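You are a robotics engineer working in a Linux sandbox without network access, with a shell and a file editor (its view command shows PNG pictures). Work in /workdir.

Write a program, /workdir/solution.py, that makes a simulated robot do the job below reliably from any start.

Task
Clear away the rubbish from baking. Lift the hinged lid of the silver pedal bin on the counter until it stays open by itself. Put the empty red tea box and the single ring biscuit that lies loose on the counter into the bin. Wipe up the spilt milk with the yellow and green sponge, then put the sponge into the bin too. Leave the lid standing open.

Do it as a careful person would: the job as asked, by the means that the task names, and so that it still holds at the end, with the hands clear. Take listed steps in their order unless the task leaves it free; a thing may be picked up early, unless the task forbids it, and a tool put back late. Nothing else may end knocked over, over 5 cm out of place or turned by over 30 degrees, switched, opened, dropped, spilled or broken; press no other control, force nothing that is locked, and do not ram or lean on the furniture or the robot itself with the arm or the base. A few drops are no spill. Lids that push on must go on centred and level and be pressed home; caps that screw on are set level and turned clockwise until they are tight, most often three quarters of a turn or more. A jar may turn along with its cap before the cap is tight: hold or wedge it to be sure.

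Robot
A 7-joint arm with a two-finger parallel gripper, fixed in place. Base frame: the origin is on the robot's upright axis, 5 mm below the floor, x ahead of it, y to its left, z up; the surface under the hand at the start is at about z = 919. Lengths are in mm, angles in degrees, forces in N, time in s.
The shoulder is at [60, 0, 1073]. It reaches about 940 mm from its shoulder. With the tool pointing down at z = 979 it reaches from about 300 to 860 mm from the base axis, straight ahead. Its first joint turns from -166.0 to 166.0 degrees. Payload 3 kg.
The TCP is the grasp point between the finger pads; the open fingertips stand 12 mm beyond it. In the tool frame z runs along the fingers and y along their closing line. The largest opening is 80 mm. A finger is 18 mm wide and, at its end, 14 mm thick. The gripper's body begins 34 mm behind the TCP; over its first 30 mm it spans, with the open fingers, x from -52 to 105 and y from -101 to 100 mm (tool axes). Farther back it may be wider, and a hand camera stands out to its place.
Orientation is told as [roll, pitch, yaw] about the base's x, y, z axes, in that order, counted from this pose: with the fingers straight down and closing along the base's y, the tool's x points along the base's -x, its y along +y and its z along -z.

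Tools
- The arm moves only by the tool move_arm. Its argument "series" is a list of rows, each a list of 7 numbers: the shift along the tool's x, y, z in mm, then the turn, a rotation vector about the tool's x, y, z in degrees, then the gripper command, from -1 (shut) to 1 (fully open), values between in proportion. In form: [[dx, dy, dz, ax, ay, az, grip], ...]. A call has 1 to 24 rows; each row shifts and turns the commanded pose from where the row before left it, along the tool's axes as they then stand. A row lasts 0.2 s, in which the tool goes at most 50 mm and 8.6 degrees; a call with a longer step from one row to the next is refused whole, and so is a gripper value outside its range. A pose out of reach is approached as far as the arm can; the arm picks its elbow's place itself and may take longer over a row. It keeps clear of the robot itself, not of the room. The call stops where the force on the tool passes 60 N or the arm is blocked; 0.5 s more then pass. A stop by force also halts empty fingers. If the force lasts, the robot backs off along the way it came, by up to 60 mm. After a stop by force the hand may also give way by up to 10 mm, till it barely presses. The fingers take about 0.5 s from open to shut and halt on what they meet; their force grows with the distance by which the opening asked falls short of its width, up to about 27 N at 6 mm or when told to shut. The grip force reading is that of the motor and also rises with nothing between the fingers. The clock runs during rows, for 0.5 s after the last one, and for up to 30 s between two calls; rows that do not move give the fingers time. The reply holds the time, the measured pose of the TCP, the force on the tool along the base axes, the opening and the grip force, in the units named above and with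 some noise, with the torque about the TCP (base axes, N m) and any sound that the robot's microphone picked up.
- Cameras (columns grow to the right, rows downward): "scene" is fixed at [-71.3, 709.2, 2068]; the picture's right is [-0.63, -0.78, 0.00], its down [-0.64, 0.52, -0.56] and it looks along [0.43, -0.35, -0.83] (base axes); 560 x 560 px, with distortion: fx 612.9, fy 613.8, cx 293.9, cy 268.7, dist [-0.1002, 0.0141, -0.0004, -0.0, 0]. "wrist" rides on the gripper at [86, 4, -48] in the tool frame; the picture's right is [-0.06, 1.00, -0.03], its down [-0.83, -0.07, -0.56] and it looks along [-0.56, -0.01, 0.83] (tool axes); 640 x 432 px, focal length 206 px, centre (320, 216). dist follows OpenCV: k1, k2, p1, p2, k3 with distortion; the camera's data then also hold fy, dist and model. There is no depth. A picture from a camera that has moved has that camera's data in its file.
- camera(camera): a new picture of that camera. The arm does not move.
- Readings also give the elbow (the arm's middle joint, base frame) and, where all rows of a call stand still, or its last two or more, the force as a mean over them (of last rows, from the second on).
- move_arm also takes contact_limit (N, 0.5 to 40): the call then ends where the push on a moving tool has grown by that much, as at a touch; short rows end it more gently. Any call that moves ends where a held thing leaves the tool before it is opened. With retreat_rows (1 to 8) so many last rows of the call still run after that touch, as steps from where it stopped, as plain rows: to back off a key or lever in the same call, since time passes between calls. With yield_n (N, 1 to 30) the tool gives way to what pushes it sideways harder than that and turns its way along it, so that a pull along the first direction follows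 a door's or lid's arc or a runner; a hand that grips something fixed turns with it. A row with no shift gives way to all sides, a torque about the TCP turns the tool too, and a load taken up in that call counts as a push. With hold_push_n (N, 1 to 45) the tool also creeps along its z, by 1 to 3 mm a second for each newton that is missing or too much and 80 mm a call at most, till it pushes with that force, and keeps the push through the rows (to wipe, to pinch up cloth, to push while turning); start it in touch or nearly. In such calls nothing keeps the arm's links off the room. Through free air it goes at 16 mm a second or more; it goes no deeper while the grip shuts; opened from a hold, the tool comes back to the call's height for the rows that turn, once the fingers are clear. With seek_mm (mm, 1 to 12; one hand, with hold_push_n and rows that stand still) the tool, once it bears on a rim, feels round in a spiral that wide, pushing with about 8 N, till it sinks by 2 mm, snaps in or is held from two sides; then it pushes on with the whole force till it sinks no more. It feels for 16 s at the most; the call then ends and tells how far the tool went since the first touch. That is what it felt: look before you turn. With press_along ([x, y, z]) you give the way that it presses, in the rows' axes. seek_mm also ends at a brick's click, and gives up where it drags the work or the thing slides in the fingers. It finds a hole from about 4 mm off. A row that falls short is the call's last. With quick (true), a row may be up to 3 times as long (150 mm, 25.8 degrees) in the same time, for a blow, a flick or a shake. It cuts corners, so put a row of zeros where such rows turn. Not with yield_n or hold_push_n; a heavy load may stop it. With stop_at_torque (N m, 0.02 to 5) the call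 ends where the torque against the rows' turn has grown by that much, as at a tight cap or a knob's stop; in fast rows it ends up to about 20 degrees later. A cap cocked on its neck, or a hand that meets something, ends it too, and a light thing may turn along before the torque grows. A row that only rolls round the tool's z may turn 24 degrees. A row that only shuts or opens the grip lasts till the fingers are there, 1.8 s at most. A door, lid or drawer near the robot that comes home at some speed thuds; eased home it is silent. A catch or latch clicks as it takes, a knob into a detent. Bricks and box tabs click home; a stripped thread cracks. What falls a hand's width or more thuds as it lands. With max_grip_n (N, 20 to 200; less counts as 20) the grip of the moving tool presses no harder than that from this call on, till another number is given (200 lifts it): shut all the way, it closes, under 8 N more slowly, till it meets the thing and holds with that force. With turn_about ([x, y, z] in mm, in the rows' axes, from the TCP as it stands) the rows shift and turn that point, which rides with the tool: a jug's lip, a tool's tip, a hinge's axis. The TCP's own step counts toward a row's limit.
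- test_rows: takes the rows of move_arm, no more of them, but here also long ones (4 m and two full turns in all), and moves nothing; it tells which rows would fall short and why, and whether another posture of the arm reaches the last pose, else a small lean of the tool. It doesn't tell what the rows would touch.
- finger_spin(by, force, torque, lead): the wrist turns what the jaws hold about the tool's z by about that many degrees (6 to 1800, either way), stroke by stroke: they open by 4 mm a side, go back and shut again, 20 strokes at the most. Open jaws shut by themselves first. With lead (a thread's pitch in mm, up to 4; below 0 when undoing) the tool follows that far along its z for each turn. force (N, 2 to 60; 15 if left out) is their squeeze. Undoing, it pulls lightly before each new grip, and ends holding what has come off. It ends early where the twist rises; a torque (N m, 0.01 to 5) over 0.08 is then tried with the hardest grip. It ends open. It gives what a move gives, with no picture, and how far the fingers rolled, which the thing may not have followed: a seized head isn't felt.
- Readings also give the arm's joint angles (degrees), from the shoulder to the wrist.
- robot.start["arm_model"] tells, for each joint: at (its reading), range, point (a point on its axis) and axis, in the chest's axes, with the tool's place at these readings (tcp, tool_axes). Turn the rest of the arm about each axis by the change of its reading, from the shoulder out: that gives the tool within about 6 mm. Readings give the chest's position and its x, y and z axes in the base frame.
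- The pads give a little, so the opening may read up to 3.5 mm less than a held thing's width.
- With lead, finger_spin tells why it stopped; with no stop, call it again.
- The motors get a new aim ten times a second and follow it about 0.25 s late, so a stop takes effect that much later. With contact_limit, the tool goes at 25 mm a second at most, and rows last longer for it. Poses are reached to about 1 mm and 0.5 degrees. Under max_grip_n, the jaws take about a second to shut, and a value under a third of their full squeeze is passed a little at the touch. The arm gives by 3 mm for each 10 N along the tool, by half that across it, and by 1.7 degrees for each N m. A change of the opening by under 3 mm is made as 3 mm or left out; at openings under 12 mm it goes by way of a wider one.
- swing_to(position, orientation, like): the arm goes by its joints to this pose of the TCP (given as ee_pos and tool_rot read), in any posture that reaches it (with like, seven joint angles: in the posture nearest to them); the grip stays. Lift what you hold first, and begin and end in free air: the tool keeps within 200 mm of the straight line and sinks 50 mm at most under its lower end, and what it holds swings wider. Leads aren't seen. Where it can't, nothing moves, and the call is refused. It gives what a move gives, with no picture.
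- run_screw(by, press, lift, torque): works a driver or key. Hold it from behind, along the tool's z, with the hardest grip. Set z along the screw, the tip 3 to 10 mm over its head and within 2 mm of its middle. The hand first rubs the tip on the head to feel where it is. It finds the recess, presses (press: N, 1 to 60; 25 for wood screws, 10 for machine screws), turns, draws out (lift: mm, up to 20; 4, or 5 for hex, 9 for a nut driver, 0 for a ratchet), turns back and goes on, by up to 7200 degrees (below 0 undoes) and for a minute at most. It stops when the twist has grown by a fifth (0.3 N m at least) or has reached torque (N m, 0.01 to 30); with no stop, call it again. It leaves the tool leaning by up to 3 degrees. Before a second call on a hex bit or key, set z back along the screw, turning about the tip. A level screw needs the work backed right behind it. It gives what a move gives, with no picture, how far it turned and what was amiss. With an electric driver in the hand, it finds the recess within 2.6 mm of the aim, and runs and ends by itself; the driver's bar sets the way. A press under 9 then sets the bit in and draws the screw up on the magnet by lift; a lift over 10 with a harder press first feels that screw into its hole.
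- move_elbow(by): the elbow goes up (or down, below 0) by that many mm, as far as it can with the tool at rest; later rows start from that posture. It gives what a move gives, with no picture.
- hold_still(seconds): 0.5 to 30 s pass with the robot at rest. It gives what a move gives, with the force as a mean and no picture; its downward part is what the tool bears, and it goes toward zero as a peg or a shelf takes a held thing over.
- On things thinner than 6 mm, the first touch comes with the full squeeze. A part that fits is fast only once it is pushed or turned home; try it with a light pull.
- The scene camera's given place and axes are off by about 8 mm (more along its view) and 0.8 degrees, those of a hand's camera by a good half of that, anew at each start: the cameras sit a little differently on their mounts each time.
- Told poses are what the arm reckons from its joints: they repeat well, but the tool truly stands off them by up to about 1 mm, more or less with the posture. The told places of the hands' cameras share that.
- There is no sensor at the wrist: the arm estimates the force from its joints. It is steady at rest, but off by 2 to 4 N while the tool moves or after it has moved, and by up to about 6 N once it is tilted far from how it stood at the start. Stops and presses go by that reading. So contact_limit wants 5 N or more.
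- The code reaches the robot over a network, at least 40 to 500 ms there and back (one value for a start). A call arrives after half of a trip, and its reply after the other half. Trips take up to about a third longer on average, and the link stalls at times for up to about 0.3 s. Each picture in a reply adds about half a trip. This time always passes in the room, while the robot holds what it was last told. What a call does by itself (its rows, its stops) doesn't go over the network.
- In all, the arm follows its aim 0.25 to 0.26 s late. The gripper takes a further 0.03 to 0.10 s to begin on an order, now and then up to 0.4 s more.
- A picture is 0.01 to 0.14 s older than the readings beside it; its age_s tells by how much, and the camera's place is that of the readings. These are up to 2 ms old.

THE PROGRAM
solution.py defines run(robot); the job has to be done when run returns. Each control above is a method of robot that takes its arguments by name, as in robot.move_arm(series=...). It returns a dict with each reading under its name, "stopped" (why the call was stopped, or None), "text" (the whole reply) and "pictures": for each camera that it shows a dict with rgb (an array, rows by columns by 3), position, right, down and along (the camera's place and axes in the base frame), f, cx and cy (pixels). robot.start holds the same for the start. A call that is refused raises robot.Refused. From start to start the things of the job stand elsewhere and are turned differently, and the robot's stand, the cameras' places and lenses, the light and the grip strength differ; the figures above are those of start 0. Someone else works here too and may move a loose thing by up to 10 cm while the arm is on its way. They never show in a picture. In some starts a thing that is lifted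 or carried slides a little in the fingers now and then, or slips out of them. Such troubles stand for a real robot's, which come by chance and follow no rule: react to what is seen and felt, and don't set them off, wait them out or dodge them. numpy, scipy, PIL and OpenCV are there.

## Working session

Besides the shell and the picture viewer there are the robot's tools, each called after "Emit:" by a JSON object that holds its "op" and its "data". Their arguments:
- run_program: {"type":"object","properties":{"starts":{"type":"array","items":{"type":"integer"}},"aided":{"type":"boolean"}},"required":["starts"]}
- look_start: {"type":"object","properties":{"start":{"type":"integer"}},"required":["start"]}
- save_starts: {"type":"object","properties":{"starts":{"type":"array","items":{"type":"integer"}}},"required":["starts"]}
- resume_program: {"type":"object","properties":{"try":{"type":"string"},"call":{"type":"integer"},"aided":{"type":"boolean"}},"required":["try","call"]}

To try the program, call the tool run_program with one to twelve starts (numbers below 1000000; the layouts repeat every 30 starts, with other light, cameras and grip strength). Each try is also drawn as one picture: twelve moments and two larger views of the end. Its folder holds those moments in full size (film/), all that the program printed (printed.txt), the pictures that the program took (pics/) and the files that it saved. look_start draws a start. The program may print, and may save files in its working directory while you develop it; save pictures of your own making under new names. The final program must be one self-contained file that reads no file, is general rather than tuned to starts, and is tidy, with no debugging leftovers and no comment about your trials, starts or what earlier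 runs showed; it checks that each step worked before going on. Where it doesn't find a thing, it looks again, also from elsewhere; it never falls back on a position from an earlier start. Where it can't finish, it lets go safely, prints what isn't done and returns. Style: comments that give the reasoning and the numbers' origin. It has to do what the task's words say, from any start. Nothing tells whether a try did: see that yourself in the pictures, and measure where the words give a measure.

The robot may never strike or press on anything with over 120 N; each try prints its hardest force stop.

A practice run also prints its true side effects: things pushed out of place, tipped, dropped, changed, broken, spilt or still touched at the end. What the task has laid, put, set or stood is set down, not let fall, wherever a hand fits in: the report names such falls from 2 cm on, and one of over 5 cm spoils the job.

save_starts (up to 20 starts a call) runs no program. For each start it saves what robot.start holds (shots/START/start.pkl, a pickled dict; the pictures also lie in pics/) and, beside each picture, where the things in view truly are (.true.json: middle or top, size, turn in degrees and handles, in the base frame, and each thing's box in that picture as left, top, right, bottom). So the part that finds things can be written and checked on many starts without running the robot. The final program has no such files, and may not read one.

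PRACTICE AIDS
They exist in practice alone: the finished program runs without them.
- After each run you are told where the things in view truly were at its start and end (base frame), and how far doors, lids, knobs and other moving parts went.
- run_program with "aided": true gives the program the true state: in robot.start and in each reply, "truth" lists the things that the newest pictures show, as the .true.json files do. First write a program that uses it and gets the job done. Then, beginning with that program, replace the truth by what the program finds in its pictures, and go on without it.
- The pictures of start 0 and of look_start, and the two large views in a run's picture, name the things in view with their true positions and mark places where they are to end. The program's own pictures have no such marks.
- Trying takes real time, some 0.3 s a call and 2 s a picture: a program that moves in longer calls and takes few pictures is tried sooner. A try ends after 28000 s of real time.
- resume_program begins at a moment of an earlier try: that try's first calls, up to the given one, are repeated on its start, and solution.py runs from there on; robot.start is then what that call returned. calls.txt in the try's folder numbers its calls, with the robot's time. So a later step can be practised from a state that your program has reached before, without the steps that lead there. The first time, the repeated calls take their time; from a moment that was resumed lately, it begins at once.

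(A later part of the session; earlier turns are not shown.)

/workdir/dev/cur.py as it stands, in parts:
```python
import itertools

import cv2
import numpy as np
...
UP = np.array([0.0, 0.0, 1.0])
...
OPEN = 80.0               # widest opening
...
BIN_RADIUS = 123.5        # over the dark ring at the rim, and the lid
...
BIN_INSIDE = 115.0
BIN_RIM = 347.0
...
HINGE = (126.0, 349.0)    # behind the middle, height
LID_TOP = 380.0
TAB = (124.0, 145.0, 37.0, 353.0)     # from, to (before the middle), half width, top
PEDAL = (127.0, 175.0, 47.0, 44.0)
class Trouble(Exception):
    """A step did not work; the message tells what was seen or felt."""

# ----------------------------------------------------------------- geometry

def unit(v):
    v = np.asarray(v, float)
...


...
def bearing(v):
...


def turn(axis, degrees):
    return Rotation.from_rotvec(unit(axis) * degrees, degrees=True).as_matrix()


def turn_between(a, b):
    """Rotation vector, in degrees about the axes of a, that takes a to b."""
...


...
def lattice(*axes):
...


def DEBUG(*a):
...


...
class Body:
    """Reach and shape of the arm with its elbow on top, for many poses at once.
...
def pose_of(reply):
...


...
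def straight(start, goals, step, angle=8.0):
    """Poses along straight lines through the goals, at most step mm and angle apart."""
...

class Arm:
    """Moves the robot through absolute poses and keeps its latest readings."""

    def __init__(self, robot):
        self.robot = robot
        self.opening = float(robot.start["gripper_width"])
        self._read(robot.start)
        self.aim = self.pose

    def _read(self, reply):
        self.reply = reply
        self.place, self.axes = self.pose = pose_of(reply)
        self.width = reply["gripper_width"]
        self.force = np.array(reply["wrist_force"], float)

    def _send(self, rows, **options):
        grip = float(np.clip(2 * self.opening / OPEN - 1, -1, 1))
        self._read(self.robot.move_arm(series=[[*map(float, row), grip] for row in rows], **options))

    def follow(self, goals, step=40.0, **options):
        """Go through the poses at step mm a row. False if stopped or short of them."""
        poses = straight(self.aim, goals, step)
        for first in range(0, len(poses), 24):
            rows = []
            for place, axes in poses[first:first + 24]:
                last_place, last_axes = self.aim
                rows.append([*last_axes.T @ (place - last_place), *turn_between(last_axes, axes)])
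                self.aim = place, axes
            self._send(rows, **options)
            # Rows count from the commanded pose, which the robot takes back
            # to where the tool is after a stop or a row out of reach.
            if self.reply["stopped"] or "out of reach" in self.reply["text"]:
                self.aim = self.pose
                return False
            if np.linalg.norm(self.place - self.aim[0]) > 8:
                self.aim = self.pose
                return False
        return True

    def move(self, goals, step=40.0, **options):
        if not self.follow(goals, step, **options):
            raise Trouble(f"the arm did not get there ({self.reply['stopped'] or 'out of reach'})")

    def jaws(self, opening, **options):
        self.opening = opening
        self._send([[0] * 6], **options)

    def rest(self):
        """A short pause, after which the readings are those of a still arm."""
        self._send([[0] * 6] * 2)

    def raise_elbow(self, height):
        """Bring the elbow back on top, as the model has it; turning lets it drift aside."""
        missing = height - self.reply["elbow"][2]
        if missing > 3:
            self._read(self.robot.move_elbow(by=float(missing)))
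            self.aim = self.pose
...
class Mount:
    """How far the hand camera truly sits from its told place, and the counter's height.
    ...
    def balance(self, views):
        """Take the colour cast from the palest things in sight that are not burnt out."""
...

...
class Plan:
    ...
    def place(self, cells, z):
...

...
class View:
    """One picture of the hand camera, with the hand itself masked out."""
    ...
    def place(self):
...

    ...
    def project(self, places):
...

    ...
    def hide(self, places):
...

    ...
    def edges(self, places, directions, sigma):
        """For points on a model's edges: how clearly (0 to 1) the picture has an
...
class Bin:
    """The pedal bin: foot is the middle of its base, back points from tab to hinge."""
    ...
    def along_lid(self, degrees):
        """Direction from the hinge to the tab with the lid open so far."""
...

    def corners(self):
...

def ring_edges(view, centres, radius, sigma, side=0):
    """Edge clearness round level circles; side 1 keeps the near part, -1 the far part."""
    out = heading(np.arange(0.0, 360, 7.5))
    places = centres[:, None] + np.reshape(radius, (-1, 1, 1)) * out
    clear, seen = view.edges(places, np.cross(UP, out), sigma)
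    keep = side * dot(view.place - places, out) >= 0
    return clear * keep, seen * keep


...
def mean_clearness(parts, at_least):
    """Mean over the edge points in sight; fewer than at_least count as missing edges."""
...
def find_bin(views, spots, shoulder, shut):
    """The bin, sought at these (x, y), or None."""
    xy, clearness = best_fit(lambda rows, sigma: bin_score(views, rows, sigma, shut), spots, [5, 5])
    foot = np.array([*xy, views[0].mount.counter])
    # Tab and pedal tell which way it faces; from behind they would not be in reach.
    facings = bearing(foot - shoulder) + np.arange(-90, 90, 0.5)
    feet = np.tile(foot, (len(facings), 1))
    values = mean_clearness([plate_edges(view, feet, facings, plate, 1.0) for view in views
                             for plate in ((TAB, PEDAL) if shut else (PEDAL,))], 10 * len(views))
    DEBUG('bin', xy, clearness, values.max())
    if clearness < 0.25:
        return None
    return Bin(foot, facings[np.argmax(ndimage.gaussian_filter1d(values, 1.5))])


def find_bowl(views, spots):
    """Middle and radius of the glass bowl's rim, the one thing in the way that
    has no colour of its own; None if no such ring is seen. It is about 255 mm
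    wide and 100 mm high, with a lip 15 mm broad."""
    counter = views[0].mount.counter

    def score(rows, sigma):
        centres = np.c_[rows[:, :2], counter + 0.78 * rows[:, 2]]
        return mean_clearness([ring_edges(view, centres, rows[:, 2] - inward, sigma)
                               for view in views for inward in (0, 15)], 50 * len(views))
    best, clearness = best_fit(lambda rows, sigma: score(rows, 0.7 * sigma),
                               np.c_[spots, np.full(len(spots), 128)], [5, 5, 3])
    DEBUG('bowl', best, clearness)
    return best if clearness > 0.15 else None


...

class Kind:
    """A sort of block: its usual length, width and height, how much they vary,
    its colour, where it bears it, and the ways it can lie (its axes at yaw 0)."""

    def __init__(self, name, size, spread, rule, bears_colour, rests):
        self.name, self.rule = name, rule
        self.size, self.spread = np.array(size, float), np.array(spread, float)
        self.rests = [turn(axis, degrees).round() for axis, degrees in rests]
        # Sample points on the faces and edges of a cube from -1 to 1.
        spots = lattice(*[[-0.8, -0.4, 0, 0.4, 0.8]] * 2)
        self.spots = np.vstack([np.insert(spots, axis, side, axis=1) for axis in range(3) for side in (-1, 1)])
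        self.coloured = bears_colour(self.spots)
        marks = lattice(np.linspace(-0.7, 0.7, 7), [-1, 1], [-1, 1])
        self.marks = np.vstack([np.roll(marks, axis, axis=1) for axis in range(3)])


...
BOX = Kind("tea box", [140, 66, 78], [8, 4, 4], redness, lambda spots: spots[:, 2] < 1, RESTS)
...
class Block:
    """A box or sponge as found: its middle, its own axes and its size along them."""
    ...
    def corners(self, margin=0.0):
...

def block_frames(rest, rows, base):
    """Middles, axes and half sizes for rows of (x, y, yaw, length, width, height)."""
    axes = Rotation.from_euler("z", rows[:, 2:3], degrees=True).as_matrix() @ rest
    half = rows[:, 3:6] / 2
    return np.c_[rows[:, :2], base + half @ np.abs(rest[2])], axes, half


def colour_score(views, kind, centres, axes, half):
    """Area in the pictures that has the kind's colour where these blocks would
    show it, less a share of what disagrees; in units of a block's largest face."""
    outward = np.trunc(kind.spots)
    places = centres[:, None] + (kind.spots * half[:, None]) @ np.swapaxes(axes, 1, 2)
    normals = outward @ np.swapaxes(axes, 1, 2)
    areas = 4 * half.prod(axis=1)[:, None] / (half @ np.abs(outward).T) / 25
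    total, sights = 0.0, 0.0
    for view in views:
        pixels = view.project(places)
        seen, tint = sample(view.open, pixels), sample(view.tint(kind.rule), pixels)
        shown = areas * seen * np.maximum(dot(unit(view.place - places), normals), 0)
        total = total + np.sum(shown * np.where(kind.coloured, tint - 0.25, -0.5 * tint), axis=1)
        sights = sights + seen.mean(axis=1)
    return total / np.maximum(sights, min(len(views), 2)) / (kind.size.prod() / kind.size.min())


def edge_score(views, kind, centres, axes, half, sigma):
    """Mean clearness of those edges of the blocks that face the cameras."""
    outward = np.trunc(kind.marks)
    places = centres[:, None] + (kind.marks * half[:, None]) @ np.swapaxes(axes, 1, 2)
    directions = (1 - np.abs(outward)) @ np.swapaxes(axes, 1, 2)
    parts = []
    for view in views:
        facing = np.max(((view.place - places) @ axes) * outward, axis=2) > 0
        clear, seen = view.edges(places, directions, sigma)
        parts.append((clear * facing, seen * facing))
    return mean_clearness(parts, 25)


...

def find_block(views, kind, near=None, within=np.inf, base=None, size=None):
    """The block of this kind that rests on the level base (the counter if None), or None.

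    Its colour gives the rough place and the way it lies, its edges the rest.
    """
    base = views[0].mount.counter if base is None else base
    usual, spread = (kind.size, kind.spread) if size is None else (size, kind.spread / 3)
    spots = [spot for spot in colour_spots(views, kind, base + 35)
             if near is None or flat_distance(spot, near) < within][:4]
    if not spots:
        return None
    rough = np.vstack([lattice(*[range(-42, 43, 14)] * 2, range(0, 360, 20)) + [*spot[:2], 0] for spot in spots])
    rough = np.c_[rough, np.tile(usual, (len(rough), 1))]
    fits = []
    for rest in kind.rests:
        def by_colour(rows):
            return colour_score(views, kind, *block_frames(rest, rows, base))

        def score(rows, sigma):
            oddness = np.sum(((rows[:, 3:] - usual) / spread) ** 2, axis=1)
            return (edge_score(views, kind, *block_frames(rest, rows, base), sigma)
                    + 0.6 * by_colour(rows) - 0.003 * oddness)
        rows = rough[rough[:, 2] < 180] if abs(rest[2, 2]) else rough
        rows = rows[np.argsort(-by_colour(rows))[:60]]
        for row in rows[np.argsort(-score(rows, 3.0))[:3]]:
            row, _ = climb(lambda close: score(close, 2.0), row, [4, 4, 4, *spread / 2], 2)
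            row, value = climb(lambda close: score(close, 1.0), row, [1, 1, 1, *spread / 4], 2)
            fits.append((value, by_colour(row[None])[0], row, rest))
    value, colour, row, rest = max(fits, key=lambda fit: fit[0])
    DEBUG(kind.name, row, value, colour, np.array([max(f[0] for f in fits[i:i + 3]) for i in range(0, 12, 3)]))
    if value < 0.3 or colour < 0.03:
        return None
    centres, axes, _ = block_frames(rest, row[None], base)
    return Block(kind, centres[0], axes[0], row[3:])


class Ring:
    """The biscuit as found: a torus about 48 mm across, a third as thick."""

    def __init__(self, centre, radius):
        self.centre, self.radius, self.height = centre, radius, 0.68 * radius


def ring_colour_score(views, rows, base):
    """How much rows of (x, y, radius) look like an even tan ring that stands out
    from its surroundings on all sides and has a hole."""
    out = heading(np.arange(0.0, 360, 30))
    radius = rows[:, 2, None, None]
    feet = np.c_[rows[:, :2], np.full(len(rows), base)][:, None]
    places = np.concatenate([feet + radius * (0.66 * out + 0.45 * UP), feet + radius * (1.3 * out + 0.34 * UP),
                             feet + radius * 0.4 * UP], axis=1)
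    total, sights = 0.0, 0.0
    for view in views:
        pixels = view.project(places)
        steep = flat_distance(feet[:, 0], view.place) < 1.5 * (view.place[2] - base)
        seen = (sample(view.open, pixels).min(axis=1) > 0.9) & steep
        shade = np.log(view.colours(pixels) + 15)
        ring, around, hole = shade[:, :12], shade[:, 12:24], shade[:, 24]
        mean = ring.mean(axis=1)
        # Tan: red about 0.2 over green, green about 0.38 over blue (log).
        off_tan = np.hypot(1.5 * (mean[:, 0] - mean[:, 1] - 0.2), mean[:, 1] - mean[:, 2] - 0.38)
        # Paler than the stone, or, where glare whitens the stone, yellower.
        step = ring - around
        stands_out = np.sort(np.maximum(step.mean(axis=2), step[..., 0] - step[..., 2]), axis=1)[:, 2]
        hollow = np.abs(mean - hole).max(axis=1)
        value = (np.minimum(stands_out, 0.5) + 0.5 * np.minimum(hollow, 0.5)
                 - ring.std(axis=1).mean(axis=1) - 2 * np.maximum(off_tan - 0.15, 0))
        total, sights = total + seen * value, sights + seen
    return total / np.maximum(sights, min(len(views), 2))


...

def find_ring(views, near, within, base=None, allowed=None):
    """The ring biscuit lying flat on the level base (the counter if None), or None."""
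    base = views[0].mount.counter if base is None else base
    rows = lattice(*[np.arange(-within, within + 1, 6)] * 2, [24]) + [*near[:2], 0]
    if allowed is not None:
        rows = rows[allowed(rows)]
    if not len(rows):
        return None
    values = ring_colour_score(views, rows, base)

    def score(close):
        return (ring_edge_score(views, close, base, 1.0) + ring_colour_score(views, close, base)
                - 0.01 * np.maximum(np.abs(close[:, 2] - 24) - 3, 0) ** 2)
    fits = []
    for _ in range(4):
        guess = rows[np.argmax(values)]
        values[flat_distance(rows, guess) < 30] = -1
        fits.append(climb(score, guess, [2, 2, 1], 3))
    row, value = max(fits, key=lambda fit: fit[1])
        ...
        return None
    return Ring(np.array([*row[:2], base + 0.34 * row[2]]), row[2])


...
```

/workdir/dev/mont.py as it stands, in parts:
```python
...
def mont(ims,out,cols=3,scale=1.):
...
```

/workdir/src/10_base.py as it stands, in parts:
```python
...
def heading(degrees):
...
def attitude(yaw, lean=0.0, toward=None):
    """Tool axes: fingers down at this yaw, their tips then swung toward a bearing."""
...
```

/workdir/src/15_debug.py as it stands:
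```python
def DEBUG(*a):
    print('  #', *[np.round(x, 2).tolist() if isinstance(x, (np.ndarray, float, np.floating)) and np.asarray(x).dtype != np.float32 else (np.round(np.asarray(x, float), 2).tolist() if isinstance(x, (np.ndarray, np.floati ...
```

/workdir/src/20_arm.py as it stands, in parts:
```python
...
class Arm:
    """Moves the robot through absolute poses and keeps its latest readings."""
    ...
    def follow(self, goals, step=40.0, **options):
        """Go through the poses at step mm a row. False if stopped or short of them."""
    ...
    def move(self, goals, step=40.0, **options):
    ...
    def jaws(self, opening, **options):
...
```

Emit:
{"op": "resume_program", "data": {"try": "011_start0", "call": 35, "aided": true}}

```text
start 0: the program ran to its end; ended at 62 s after 7 calls; force stops 0; side effects: sponge was laid on the spill, not wiped over it; picture: runs/016_start0/film.png
truly, at the start (base frame, mm): pedal bin lid middle [335.0, 554.0, 1282.0], turned to -0.0 degrees (shut 0.0, open 94.0); ring biscuit middle [559.0, 159.0, 926.0], turned 114.0 degrees; pedal bin middle [335.0, 554.0, 1092.0], turned -27.0 degrees; tea box middle [819.0, 157.0, 957.0], turned 119.0 degrees; sponge middle [512.0, -10.0, 936.0]
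truly, at the end (base frame, mm): pedal bin lid middle [398.0, 679.0, 1394.0], turned to 90.2 degrees (shut 0.0, open 94.0); ring biscuit middle [559.0, 159.0, 926.0], turned 114.0 degrees; pedal bin middle [335.0, 555.0, 1092.0], turned -27.0 degrees; tea box middle [340.0, 587.0, 1008.0], turned 71.0 degrees; sponge middle [512.0, -10.0, 936.0]; pedal middle [267.0, 421.0, 958.0], turned to -0.0 degrees (shut 0.0, open 6.0); flour ramekin middle [304.0, 821.0, 942.0], turned -19.0 degrees; glass mixing bowl middle [674.0, 348.0, 970.0], turned -13.0 degrees; vanilla bottle cap middle [762.0, 678.0, 1095.0], turned 51.0 degrees; small prep bowl middle [679.0, 348.0, 965.0], turned -13.0 degrees; deep prep bowl middle [680.0, 348.0, 960.0], turned -13.0 degrees
truly, parts that move: pedal bin lid turns from 0 (shut) to 94 (open) degrees: -0 at the start, -0 to 90.2 on the way, 90.2 at the end; pedal turns from 0 (shut) to 6 (open) degrees: -0 at the start, -0 to -0 on the way, -0 at the end
25 8 {'name': 'tea box', 'centre': [339.0, 583.0, 1053.0], 'size': [130.0, 61.0, 76.0], 'yaw': -107.0, 'tilt': 89, 'foot_top_z': [987.0, 1118.0]} [ 4.  -1.6 -2.7]
{'name': 'tea box', 'centre': [340.0, 587.0, 1008.0], 'size': [130.0, 61.0, 76.0], 'yaw': 63.0, 'tilt': 90, 'foot_top_z': [943.0, 1073.0]}
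{'name': 'tea box', 'centre': [340.0, 587.0, 1008.0], 'size': [130.0, 61.0, 76.0], 'yaw': 75.0, 'tilt': 90, 'foot_top_z': [943.0, 1073.0]}
{'name': 'tea box', 'centre': [340.0, 587.0, 1008.0], 'size': [130.0, 61.0, 76.0], 'yaw': 72.0, 'tilt': 90, 'foot_top_z': [943.0, 1073.0]}
{'name': 'tea box', 'centre': [340.0, 587.0, 1008.0], 'size': [130.0, 61.0, 76.0], 'yaw': 72.0, 'tilt': 90, 'foot_top_z': [943.0, 1073.0]}
```

Emit:
{"op": "resume_program", "data": {"try": "011_start0", "call": 35, "aided": true}}

```text
start 0: the program ran to its end; ended at 62 s after 7 calls; force stops 0; side effects: sponge was laid on the spill, not wiped over it; picture: runs/017_start0/film.png
truly, at the start (base frame, mm): pedal bin lid middle [335.0, 554.0, 1282.0], turned to -0.0 degrees (shut 0.0, open 94.0); ring biscuit middle [559.0, 159.0, 926.0], turned 114.0 degrees; pedal bin middle [335.0, 554.0, 1092.0], turned -27.0 degrees; tea box middle [819.0, 157.0, 957.0], turned 119.0 degrees; sponge middle [512.0, -10.0, 936.0]
truly, at the end (base frame, mm): pedal bin lid middle [398.0, 679.0, 1394.0], turned to 90.1 degrees (shut 0.0, open 94.0); ring biscuit middle [559.0, 159.0, 926.0], turned 114.0 degrees; pedal bin middle [335.0, 554.0, 1092.0], turned -27.0 degrees; tea box middle [331.0, 560.0, 1008.0], turned 71.0 degrees; sponge middle [512.0, -10.0, 936.0]; pedal middle [268.0, 420.0, 958.0], turned to -0.0 degrees (shut 0.0, open 6.0); flour ramekin middle [304.0, 821.0, 942.0], turned -19.0 degrees; glass mixing bowl middle [674.0, 348.0, 970.0], turned -13.0 degrees; small prep bowl middle [679.0, 348.0, 965.0], turned -13.0 degrees; deep prep bowl middle [680.0, 348.0, 960.0], turned -13.0 degrees; vanilla bottle cap middle [762.0, 678.0, 1095.0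], turned 51.0 degrees
truly, parts that move: pedal bin lid turns from 0 (shut) to 94 (open) degrees: -0 at the start, -0 to 90.1 on the way, 90.1 at the end; pedal turns from 0 (shut) to 6 (open) degrees: -0 at the start, -0 to -0 on the way, -0 at the end
0 5 {'name': 'tea box', 'centre': [330.0, 559.0, 1053.0], 'size': [130.0, 61.0, 76.0], 'yaw': -118.0, 'tilt': 89, 'foot_top_z': [987.0, 1118.0]} [ 0.5 -0.1 -1.9]
{'name': 'tea box', 'centre': [331.0, 561.0, 1008.0], 'size': [130.0, 61.0, 76.0], 'yaw': 63.0, 'tilt': 91, 'foot_top_z': [943.0, 1073.0]}
{'name': 'tea box', 'centre': [331.0, 560.0, 1008.0], 'size': [130.0, 61.0, 76.0], 'yaw': 63.0, 'tilt': 90, 'foot_top_z': [943.0, 1073.0]}
{'name': 'tea box', 'centre': [331.0, 560.0, 1008.0], 'size': [130.0, 61.0, 76.0], 'yaw': -117.0, 'tilt': 90, 'foot_top_z': [943.0, 1073.0]}
{'name': 'tea box', 'centre': [331.0, 560.0, 1008.0], 'size': [130.0, 61.0, 76.0], 'yaw': 70.0, 'tilt': 90, 'foot_top_z': [943.0, 1073.0]}
```

```bash
cd /workdir
cd dev && cat > t7.py <<'E'
from cur import *
import pickle
from mont import mont
cal=pickle.load(open('cal.pkl','rb'));ims=[]
def draw(v,b,z=3):
    px=v.project(b.corners());c=px.mean(axis=0);h=max(40,np.abs(px-c).max()*1.25);z=380/(2*h)
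    A=np.array([[z,0,-z*(c[0]-h)],[0,z,-z*(c[1]-h)]]);im=cv2.warpAffine(v.rgb[...,::-1].astype(np.uint8),A,(380,380),flags=cv2.INTER_CUBIC)
    p=((px-c+h)*z).round().astype(int)
    for i in range(8):
        for k in(1,2,4):
            if i&k: cv2.line(im,tuple(p[i]),tuple(p[i^k]),(0,255,0),1)
    return im
M=Mount();M.shift,M.twist,M.counter,f=cal[0]
S=pickle.load(open('../runs/005_start0/shots.pkl','rb'))
b=Block(BOX,np.array([819,157,957.]),turn(UP,119),np.array([130,61,76.]))
for P in S[:2]: ims.append(draw(View(P,M,(P['tcp'],P['R']),80),b))
for s in (1,2,3,7,8,9,11,5):
    st,S,T=pickle.load(open(f'../runs/010_start{s}/shots.pkl','rb'));M=Mount();M.shift,M.twist,M.counter,f=cal[s]
    V=[View(P,M,(P['tcp'],P['R']),P['width']) for P in S];t=T['tea box'];b=Block(BOX,np.array(t['centre']),turn(UP,t['yaw']),np.array(t['size']))
    v=min(V,key=lambda v:np.linalg.norm(v.place-b.centre));ims.append(draw(v,b))
M=Mount();M.shift,M.twist,M.counter,f=cal[0]
S=pickle.load(open('../runs/011_start0/shots.pkl','rb'))
b=Block(BOX,np.array([637,61,984.]),turn(UP,-90)@turn([0,1,0],90),np.array([130,61,76.]))
for P in S[3:5]: ims.append(draw(View(P,M,(P['tcp'],P['R']),80),b))
mont(ims,'../view/m.png',4,1)
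E
python3 t7.py
```

```text
(no output)
```

View /workdir/view/m.png

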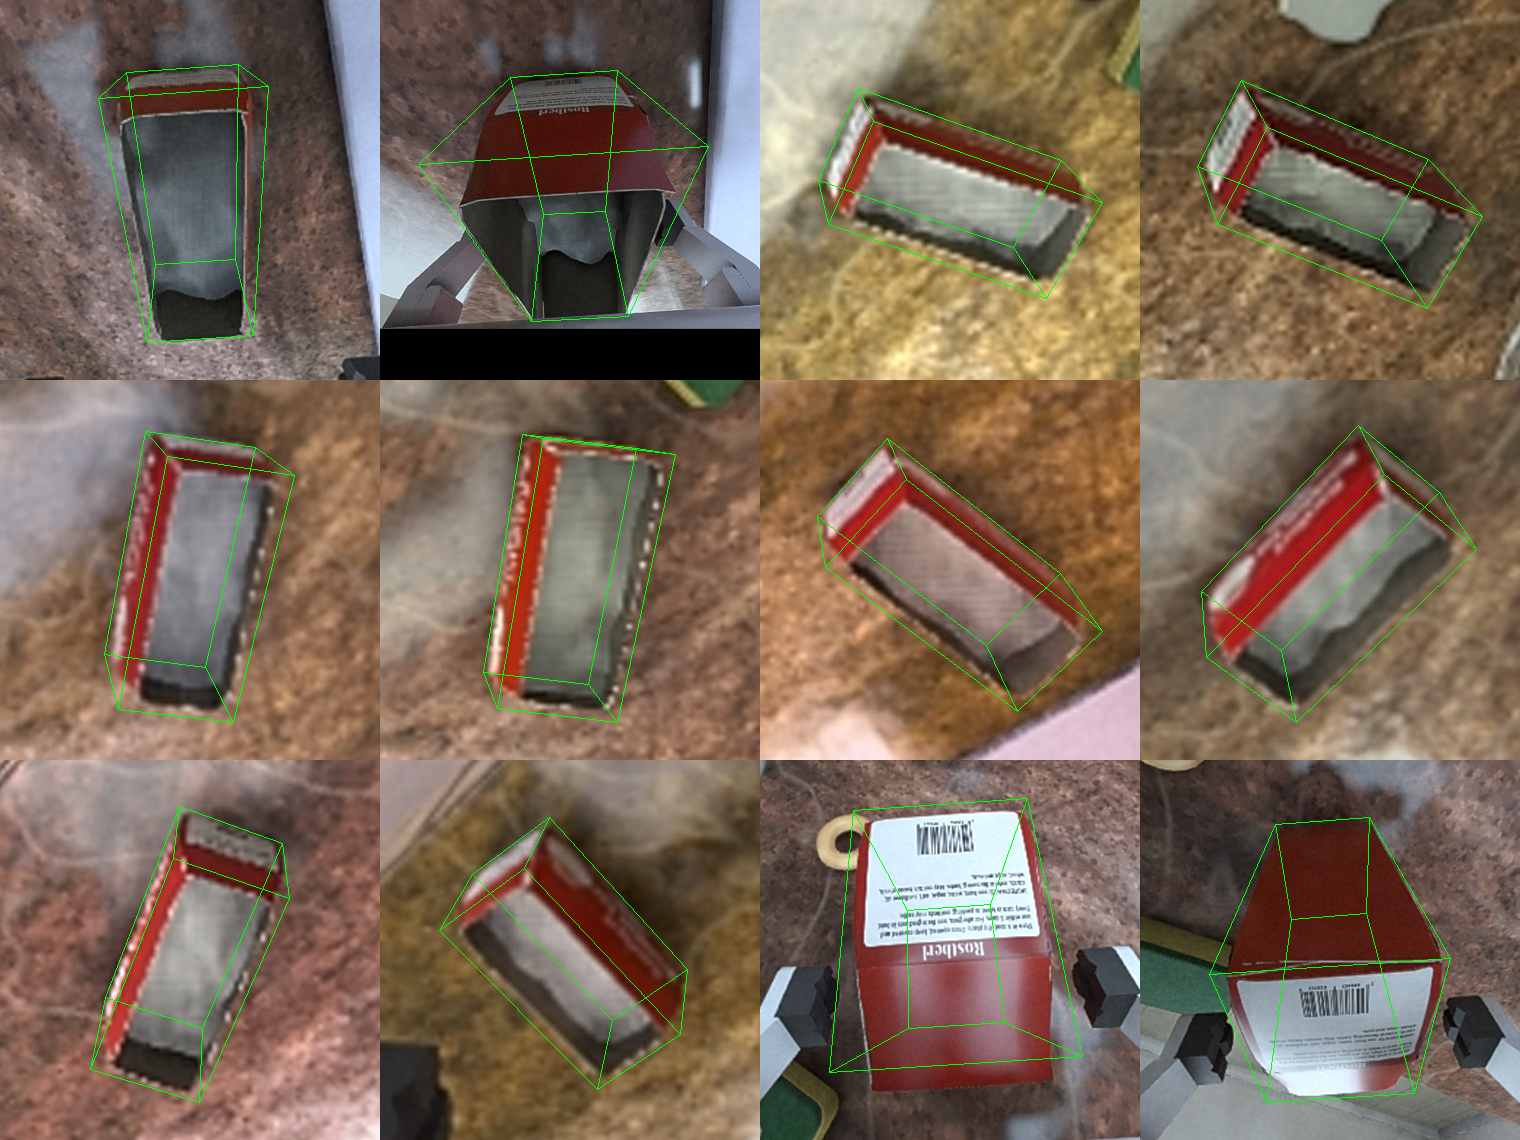

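```bash
cd /workdir && cat > dev/p_drop.py <<'E'
import time,pickle,os
def run(robot):
    a=Arm(robot); a.opening=0; z0=919
    def box():
        o=robot.camera(camera='wrist')
        return [x for x in o['truth'] if x['name']=='tea box'][0]
    c=np.array([637,61,z0]);g=heading(-90);R=attitude(-90)
    for x in (30,36,40):
        a.jaws(80); a.move([(c+UP*120+g*x,R)]); a.jaws(0,max_grip_n=20); print('width at',x,a.width,box())
    a.jaws(80); a.move([(c+UP*170,R)]); a.jaws(0)
    for x in (-20,0,20,28):
        a.move([(c+UP*150+g*x,R)]); a.follow([(c+UP*130+g*x,R)],step=1,contact_limit=5); print('top at',x,a.place[2]-z0-12,a.force,box()); a.move([(a.place+UP*20,R)])
    # into the opening
    R=attitude(-90,-80); a.move([(c+UP*200+g*90,attitude(-90,-40)),(c+UP*95+g*70,R)]); a.follow([(c+UP*95+g*20,R)],step=2,contact_limit=5); print('inside',(a.place-c)@g,box())
    a.follow([(c+UP*95+g*0,R)],step=2,contact_limit=5); print('inside',(a.place-c)@g,box())
E
cat src/10_base.py src/20_arm.py dev/p_drop.py > solution.py
```

```text
(no output)
```

Emit:
{"op": "resume_program", "data": {"try": "011_start0", "call": 25, "aided": true}}

```text
start 0: the program ran to its end; ended at 90 s after 37 calls; force stops 0; side effects: larder tea box is still touched; sponge was laid on the spill, not wiped over it; picture: runs/018_start0/film.png
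truly, at the start (base frame, mm): pedal bin lid middle [335.0, 554.0, 1282.0], turned to -0.0 degrees (shut 0.0, open 94.0); ring biscuit middle [559.0, 159.0, 926.0], turned 114.0 degrees; pedal bin middle [335.0, 554.0, 1092.0], turned -27.0 degrees; tea box middle [819.0, 157.0, 957.0], turned 119.0 degrees; sponge middle [512.0, -10.0, 936.0]
truly, at the end (base frame, mm): pedal bin lid middle [398.0, 679.0, 1394.0], turned to 90.1 degrees (shut 0.0, open 94.0); ring biscuit middle [559.0, 159.0, 926.0], turned 114.0 degrees; pedal bin middle [335.0, 554.0, 1092.0], turned -27.0 degrees; tea box middle [637.0, 65.0, 986.0], turned 90.0 degrees; sponge middle [512.0, -10.0, 936.0]; glass mixing bowl middle [674.0, 348.0, 970.0], turned -13.0 degrees; small prep bowl middle [679.0, 348.0, 965.0], turned -13.0 degrees; deep prep bowl middle [680.0, 348.0, 960.0], turned -13.0 degrees
truly, parts that move: pedal bin lid turns from 0 (shut) to 94 (open) degrees: -0 at the start, -0 to 90.1 on the way, 90.1 at the end
width at 30 55.2 {'name': 'tea box', 'centre': [637.0, 61.0, 984.0], 'size': [130.0, 61.0, 76.0], 'yaw': -126.0, 'tilt': 90, 'foot_top_z': [919.0, 1049.0]}
width at 36 55.2 {'name': 'tea box', 'centre': [637.0, 61.0, 984.0], 'size': [130.0, 61.0, 76.0], 'yaw': -18.0, 'tilt': 90, 'foot_top_z': [919.0, 1049.0]}
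width at 40 55.2 {'name': 'tea box', 'centre': [637.0, 62.0, 984.0], 'size': [130.0, 61.0, 76.0], 'yaw': -19.0, 'tilt': 90, 'foot_top_z': [919.0, 1049.0]}
top at -20 129.5999999999999 [-0.5  0.7  1.3] {'name': 'tea box', 'centre': [637.0, 62.0, 984.0], 'size': [130.0, 61.0, 76.0], 'yaw': 135.0, 'tilt': 90, 'foot_top_z': [919.0, 1049.0]}
top at 0 129.9000000000001 [-0.7 -0.3  3.8] {'name': 'tea box', 'centre': [637.0, 62.0, 984.0], 'size': [130.0, 61.0, 76.0], 'yaw': -179.0, 'tilt': 90, 'foot_top_z': [919.0, 1049.0]}
top at 20 127.59999999999991 [-0.7  0.3  2.6] {'name': 'tea box', 'centre': [637.0, 62.0, 984.0], 'size': [130.0, 61.0, 76.0], 'yaw': 75.0, 'tilt': 90, 'foot_top_z': [919.0, 1049.0]}
top at 28 126.70000000000005 [-1.6  0.7  3.4] {'name': 'tea box', 'centre': [637.0, 61.0, 984.0], 'size': [130.0, 61.0, 76.0], 'yaw': 9.0, 'tilt': 90, 'foot_top_z': [919.0, 1049.0]}
inside 20.700000000000003 {'name': 'tea box', 'centre': [637.0, 61.0, 984.0], 'size': [130.0, 61.0, 76.0], 'yaw': -90.0, 'tilt': 90, 'foot_top_z': [919.0, 1049.0]}
inside 0.2999999999999971 {'name': 'tea box', 'centre': [637.0, 65.0, 986.0], 'size': [130.0, 61.0, 76.0], 'yaw': 90.0, 'tilt': 88, 'foot_top_z': [919.0, 1052.0]}
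```

```bash
cd /workdir
python3 - <<'E'
import re
s=open('src/20_arm.py').read()
i=s.index('class Arm:')
s=s[:i]+'''class Arm:
    """Moves the robot through absolute poses and keeps its latest readings."""

    def __init__(self, robot):
        self.robot = robot
        self.opening = float(robot.start["gripper_width"])
        self._read(robot.start)

    def _read(self, reply):
        self.reply = reply
        self.place, self.axes = self.pose = pose_of(reply)
        self.width = reply["gripper_width"]

    def _send(self, rows, **options):
        grip = float(np.clip(2 * self.opening / OPEN - 1, -1, 1))
        self._read(self.robot.move_arm(series=[[*map(float, row), grip] for row in rows], **options))
        DEBUG_REPLY(self.reply)
        if "left the tool" in (self.reply["stopped"] or ""):
            raise Slipped("it slipped out of the fingers")

    def follow(self, goals, step=40.0, **options):
        """Go through the poses at step mm a row. False if stopped or short of them."""
        poses = [self.pose] + straight(self.pose, goals, step)
        rows = [[*axes.T @ (next_place - place), *turn_between(axes, next_axes)]
                for (place, axes), (next_place, next_axes) in zip(poses, poses[1:])]
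        for first in range(0, len(rows), 24):
            self._send(rows[first:first + 24], **options)
            # A row out of reach is no stop: only the pose tells of it.
            aim, _ = poses[min(first + 24, len(rows))]
            if self.reply["stopped"] or np.linalg.norm(self.place - aim) > 12:
                return False
        return True

    def move(self, goals, step=40.0, **options):
        if not self.follow(goals, step, **options):
            raise Trouble(f"the arm did not get there ({self.reply['stopped'] or 'out of reach'})")

    def jaws(self, opening):
        """Open or shut, with the gentlest grip that the jaws have."""
        self.opening = opening
        self._send([[0] * 6] * 2, max_grip_n=20)

    def raise_elbow(self, height):
        """Bring the elbow back on top, as the model has it; turning lets it drift aside."""
        missing = height - self.reply["elbow"][2]
        if missing > 3:
            self._read(self.robot.move_elbow(by=float(missing)))

'''
open('src/20_arm.py','w').write(s)
s=open('src/10_base.py').read()
s=s.replace('import itertools\n','import itertools\nimport time\n')
s=s.replace('''

# ----------------------------------------------------------------- geometry''','''

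class Slipped(Trouble):
    """The thing in the hand is no longer there."""


# ----------------------------------------------------------------- geometry''')
s=s.replace('''    return Rotation.from_rotvec(unit(axis) * degrees, degrees=True).as_matrix()''','''    return Rotation.from_rotvec(unit(axis) * np.asarray(degrees)[..., None], degrees=True).as_matrix()''')
s=s.rstrip('\n')+'''


def box_distance(half, *offsets):
    """Distance from a box of these half sizes, given the offsets from its middle."""
    beyond = [np.abs(offset) - size for offset, size in zip(offsets, half)]
    return np.sqrt(sum(np.maximum(b, 0) ** 2 for b in beyond)) + np.minimum(np.max(beyond, axis=0), 0)

'''
open('src/10_base.py','w').write(s)

s=open('src/40_bin.py').read()
s=s.replace('''

def ring_edges(''','''
    def _local(self, points):
        return np.moveaxis((points - self.foot) @ turn(UP, self.facing), -1, 0)

    def distance(self, points):
        """Distance from the hollow body and the pedal."""
        back, side, up = self._local(points)
        wall = box_distance([(BIN_RADIUS - BIN_INSIDE) / 2, BIN_RIM],
                            np.hypot(back, side) - (BIN_RADIUS + BIN_INSIDE) / 2, up)
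        inner, outer, half, top = PEDAL
        return np.minimum(wall, box_distance([(outer - inner) / 2, half, top], back + (outer + inner) / 2, side, up))

    def lid_distance(self, points):
        """Distance from the lid, taken as a thick disc, and from its tab."""
        back, side, up = self._local(points - self.hinge + self.foot)
        cos, sin, _ = heading(self.lid)
        out, over = up * sin - back * cos - HINGE[0], up * cos + back * sin
        thick = (LID_TOP - HINGE[1]) / 2
        inner, outer, half, _ = TAB
        return np.minimum(box_distance([BIN_RADIUS, thick], np.hypot(out, side), over - thick),
                          box_distance([(outer - inner) / 2, half, 4], out - (outer + inner) / 2, side, over))


def ring_edges(''',1)
s=s.replace('''

def find_bowl(''','''

def find_lid(views, bin_):
    """The angle at which the pictures show the lid's round edge."""
    angles = np.arange(0.0, 100)
    along, across = bin_.along_lid(angles)[:, None], np.cross(UP, bin_.back)
    cos, sin, _ = heading(np.arange(-130.0, 131, 5)).T[:, :, None]
    places = bin_.hinge + HINGE[0] * along + BIN_RADIUS * (cos * along + sin * across)
    values = mean_clearness([view.edges(places, cos * across - sin * along, 1.5) for view in views], 25)
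    DEBUG('lid', np.argmax(values[20:]) + 20, values[20:].max(), values[:20].max(), values[::10])
    # Below 20 degrees the bin's own rim would pass for the lid.
    best = 20 + np.argmax(values[20:])
    return angles[best] if values[best] > 0.15 else 0.0


def find_bowl(''',1)
open('src/40_bin.py','w').write(s)

s=open('src/45_things.py').read()
i=s.index('class Kind:');j=s.index('def block_frames')
s=s[:i]+'''class Thing:
    """A piece of rubbish as found: its middle, its own axes and its size along them."""

    def __init__(self, name, centre, axes, size):
        self.name, self.centre, self.axes, self.size = name, centre, axes, size
        self.upright = int(np.argmax(np.abs(axes[2])))
        self.height = size[self.upright]
        self.top = centre + UP * self.height / 2

    def corners(self, margin=0.0):
        return self.centre + lattice(*[[-1, 1]] * 3) * (self.size / 2 + margin) @ self.axes.T

    def distance(self, points):
        return box_distance(self.size / 2, *np.moveaxis((points - self.centre) @ self.axes, -1, 0))


class Looks:
    """What a block looks like: its usual length, width and height, how much they
    vary, its colour, where it bears it, and by what share its top is drawn in."""

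    def __init__(self, size, spread, rule, bears_colour, taper):
        self.size, self.spread, self.rule = np.array(size, float), np.array(spread, float), rule
        self.taper = np.array(taper)
        # Sample points on the faces and edges of a cube from -1 to 1.
        spots = lattice(*[[-0.8, -0.4, 0, 0.4, 0.8]] * 2)
        self.spots = np.vstack([np.insert(spots, axis, side, axis=1) for axis in range(3) for side in (-1, 1)])
        self.coloured = bears_colour(*self.spots.T)
        marks = lattice(np.linspace(-0.7, 0.7, 7), [-1, 1], [-1, 1])
        self.marks = np.vstack([np.roll(marks, axis, axis=1) for axis in range(3)])

    def laid_out(self, points, centres, axes, half):
        """Where points of the cube lie on blocks with these middles, axes and half sizes."""
        drawn_in = np.maximum((points[:, 2:] + 1) / 2 - BOX_BODY, 0) / (1 - BOX_BODY) * self.taper
        return centres[:, None] + (points * (1 - drawn_in) * half[:, None]) @ np.swapaxes(axes, 1, 2)


BOX, BISCUIT, SPONGE = "tea box", "biscuit", "sponge"
# The box is open: above this share of its height are flaps that lean inward.
# Below them, each end bears a white label.
BOX_BODY = 0.62
LOOKS = {
    BOX: Looks([140, 66, 78], [8, 4, 4], redness,
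               lambda x, y, z: (z < 1) & ((np.abs(x) < 1) | (z > 0.2)), [0.1, 0.2, 0]),
    SPONGE: Looks([90, 60, 32], [3, 2, 1], greenness, lambda x, y, z: z > 0.5, [0, 0, 0]),
}
# As they lie at first, then as they may after a fall: on a side, upside down, on an end.
RESTS = [turn(axis, degrees).round() for axis, degrees in
         ((UP, 0), ([1, 0, 0], 90), ([1, 0, 0], 180), ([0, 1, 0], -90))]


'''+s[j:]
s=s.replace("places = centres[:, None] + (kind.spots * half[:, None]) @ np.swapaxes(axes, 1, 2)","places = kind.laid_out(kind.spots, centres, axes, half)")
s=s.replace("places = centres[:, None] + (kind.marks * half[:, None]) @ np.swapaxes(axes, 1, 2)","places = kind.laid_out(kind.marks, centres, axes, half)")
s=s.replace("def find_block(views, kind, near=None, within=np.inf, base=None, size=None):","def find_block(views, name, near, within, base, size=None):")
s=s.replace('''"""The block of this kind that rests on the level base (the counter if None), or None.''','''"""The box or the sponge resting on the level base, or None.''')
s=s.replace("    base = views[0].mount.counter if base is None else base\n    usual","    kind = LOOKS[name]\n    usual")
s=s.replace("if near is None or flat_distance","if flat_distance").replace("for rest in kind.rests","for rest in RESTS").replace("DEBUG(kind.name","DEBUG(name").replace("Block(kind, centres[0]","Thing(name, centres[0]")
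i=s.index('class Ring:');j=s.index('def ring_colour_score');s=s[:i]+s[j:]
s=s.replace("def find_ring(views, near, within, base=None, allowed=None):","def find_ring(views, near, within, base, allowed=None):").replace(" (the counter if None), or None.\"\"\"\n    base = views[0].mount.counter if base is None else base\n",", or None.\n    It is a torus about 48 mm across and a third as thick.\"\"\"\n")
s=s.replace("return Ring(np.array([*row[:2], base + 0.34 * row[2]]), row[2])","return Thing(BISCUIT, np.array([*row[:2], base + 0.34 * row[2]]), np.eye(3), row[2] * np.array([2, 2, 0.68]))")
s=re.sub(r'\bkind\b(?!\'s)','looks',s).replace("the kind's colour","the block's colour")
open('src/45_things.py','w').write(s)
E
cat >> src/15_debug.py <<'E'

def DEBUG_REPLY(reply):
    extra = [l[:110] for l in reply['text'].split('\n')[9:] if not l.startswith(('chest', 'joints all', 'elbow'))]
    if extra:
        print('  !', reply['time'], reply['ee_pos'], reply['gripper_width'], extra)

E
cat src/*.py > dev/cur.py; cd dev; cat > t8.py <<'E'
from cur import *
import pickle,time,sys
np.set_printoptions(suppress=True,precision=1,linewidth=200)
cal=pickle.load(open('cal.pkl','rb'));ims=[]
for s in range(12):
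    st,S,T=pickle.load(open(f'../runs/010_start{s}/shots.pkl','rb'));B=Body(st);M=Mount();M.shift,M.twist,M.counter,f=cal[s]
    V=[View(P,M,(P['tcp'],P['R']),P['width']) for P in S];M.balance(V);b=Bin(f,0)
    for v in V:v.hide(b.corners())
    bx=find_block(V,BOX,B.shoulder,1000,M.counter)
    print(s,bx.centre-T['tea box']['centre'],bx.size-T['tea box']['size'],round((bearing(bx.axes[:,0])-T['tea box']['yaw']+90)%180-90))
    if s==0: M0=M
for r in ('011','012'):
  S=pickle.load(open(f'../runs/{r}_start0/shots.pkl','rb'))
  for idx,base in ((([3],919),([4],919),([10],943),([11],943),([12],943),([10,11,12],943)) if r=='011' else (([5],943),([6],943),([7],943),([5,6,7],943))):
    V=[View(P,M0,(P['tcp'],P['R']),P['width']) for P in [S[i] for i in idx]]
    t=[x for x in S[idx[0]]['truth'] if x['name']=='tea box'][0]
    bx=find_block(V,BOX,t['centre'],150,base,np.array([130,61,76.]))
    print(r,idx,bx and (bx.centre-t['centre'],bx.size,bx.upright,bearing(bx.axes[:,2])))
E
python3 t8.py
```

```text
  # tea box [819.41, 157.42, 122.0, 131.0, 55.0, 72.5] 0.5 0.14 [0.5, 0.36, 0.36, 0.2]
0 [0.4 0.4 0.7] [ 1.  -6.  -3.5] 3
  # tea box [470.71, -436.7, 11.0, 149.0, 64.5, 74.5] 0.66 0.18 [0.66, 0.5, 0.57, 0.23]
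1 [ 4.7 -1.7 -3.2] [-1.  -6.5 -0.5] 2
  # tea box [681.28, 162.31, 65.5, 144.0, 64.5, 83.0] 0.67 0.17 [0.67, 0.5, 0.52, 0.27]
2 [-0.7  1.3  1.6] [-3.  -4.5 -1. ] 0
  # tea box [583.46, 97.94, -11.5, 144.0, 63.5, 84.0] 0.58 0.12 [0.58, 0.39, 0.5, 0.28]
3 [-0.5  0.9 -0.3] [ 0.  -4.5  0. ] 0
  # tea box [775.47, -1.67, 34.5, 138.0, 59.5, 79.0] 0.63 0.12 [0.63, 0.4, 0.46, 0.26]
4 [-0.5  1.3 -1. ] [ 0.  -5.5  0. ] 0
  # tea box [764.63, -113.39, 38.0, 149.0, 64.5, 73.5] 0.64 0.16 [0.64, 0.4, 0.47, 0.29]
5 [-0.4  1.6  1.4] [ 0.  -5.5  0.5] -1
  # tea box [597.08, -672.98, 164.5, 138.0, 62.5, 74.5] 0.64 0.19 [0.64, 0.53, 0.48, 0.25]
6 [1.1 2.  2.8] [-4.  -4.5  0.5] 2
  # tea box [502.83, -116.2, 146.5, 148.0, 62.5, 77.0] 0.53 0.08 [0.53, 0.41, 0.45, 0.28]
7 [-0.2  1.8  1.5] [ 1.  -6.5 -2. ] 0
  # tea box [671.61, 132.86, 52.0, 148.0, 64.0, 77.0] 0.62 0.19 [0.62, 0.44, 0.49, 0.3]
8 [ 0.6 -2.1  0.8] [-3. -7.  1.] -2
  # tea box [697.62, 88.3, 137.5, 145.0, 65.5, 80.5] 0.59 0.18 [0.59, 0.44, 0.48, 0.33]
9 [ 0.6  0.3 -0. ] [-3.  -4.5 -0.5] -2
  # tea box [769.27, 452.37, 66.0, 139.0, 60.0, 73.5] 0.61 0.08 [0.61, 0.32, 0.22, 0.21]
10 [-2.7  2.4  0.6] [ 1.  -5.  -1.5] 1
  # tea box [707.14, -9.01, 158.5, 141.0, 62.5, 76.5] 0.58 0.13 [0.58, 0.39, 0.35, 0.29]
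11 [1.1 2.  1.8] [ 0.  -4.5 -2.5] -2
  # tea box [642.23, 55.41, 91.0, 132.0, 58.33, 75.5] 0.57 0.0 [0.19, 0.32, 0.3, 0.57]
011 [3] None
  # tea box [638.24, 5.46, 169.0, 128.33, 63.67, 77.67] 0.58 0.36 [0.58, 0.5, 0.51, 0.55]
011 [4] (array([  1.2, -55.5, -26.2]), array([128.3,  63.7,  77.7]), 2, np.float64(0.0))
  # tea box [391.21, 681.26, 154.0, 127.0, 60.83, 75.17] 0.26 0.12 [0.24, 0.26, 0.22, 0.14]
011 [10] None
  # tea box [332.58, 562.15, 242.0, 130.0, 60.0, 75.83] 0.46 0.1 [0.28, 0.46, 0.35, 0.28]
011 [11] (array([  5.6,  19.1, -35. ]), array([130. ,  60. ,  75.8]), 1, np.float64(152.0))
  # tea box [326.27, 544.82, 244.5, 131.33, 60.33, 78.0] 0.64 0.1 [0.22, 0.49, 0.43, 0.64]
011 [12] (array([-0.7,  1.8,  0.7]), array([131.3,  60.3,  78. ]), 0, np.float64(64.5))
  # tea box [361.21, 613.26, 62.0, 131.0, 60.5, 75.5] 0.23 0.05 [0.12, 0.23, 0.19, 0.21]
011 [10, 11, 12] None
  # tea box [356.43, 595.05, 240.5, 130.0, 59.83, 79.5] 0.55 0.09 [0.39, 0.44, 0.36, 0.55]
012 [5] (array([1.4, 4.1, 0. ]), array([130. ,  59.8,  79.5]), 0, np.float64(60.49999999999999))
  # tea box [355.61, 594.31, 243.0, 128.67, 60.0, 78.17] 0.62 0.07 [0.22, 0.5, 0.39, 0.62]
012 [6] (array([ 0.6,  3.3, -0.7]), array([128.7,  60. ,  78.2]), 0, np.float64(62.999999999999986))
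  # tea box [384.74, 652.62, 244.5, 129.67, 60.33, 74.5] 0.49 0.06 [0.29, 0.49, 0.47, 0.36]
012 [7] (array([ 29.7,  61.6, -34.8]), array([129.7,  60.3,  74.5]), 1, np.float64(154.5))
  # tea box [355.81, 594.42, 241.0, 129.67, 59.5, 78.33] 0.59 0.08 [0.15, 0.35, 0.28, 0.59]
012 [5, 6, 7] (array([ 0.8,  3.4, -0.2]), array([129.7,  59.5,  78.3]), 0, np.float64(61.00000000000001))
```

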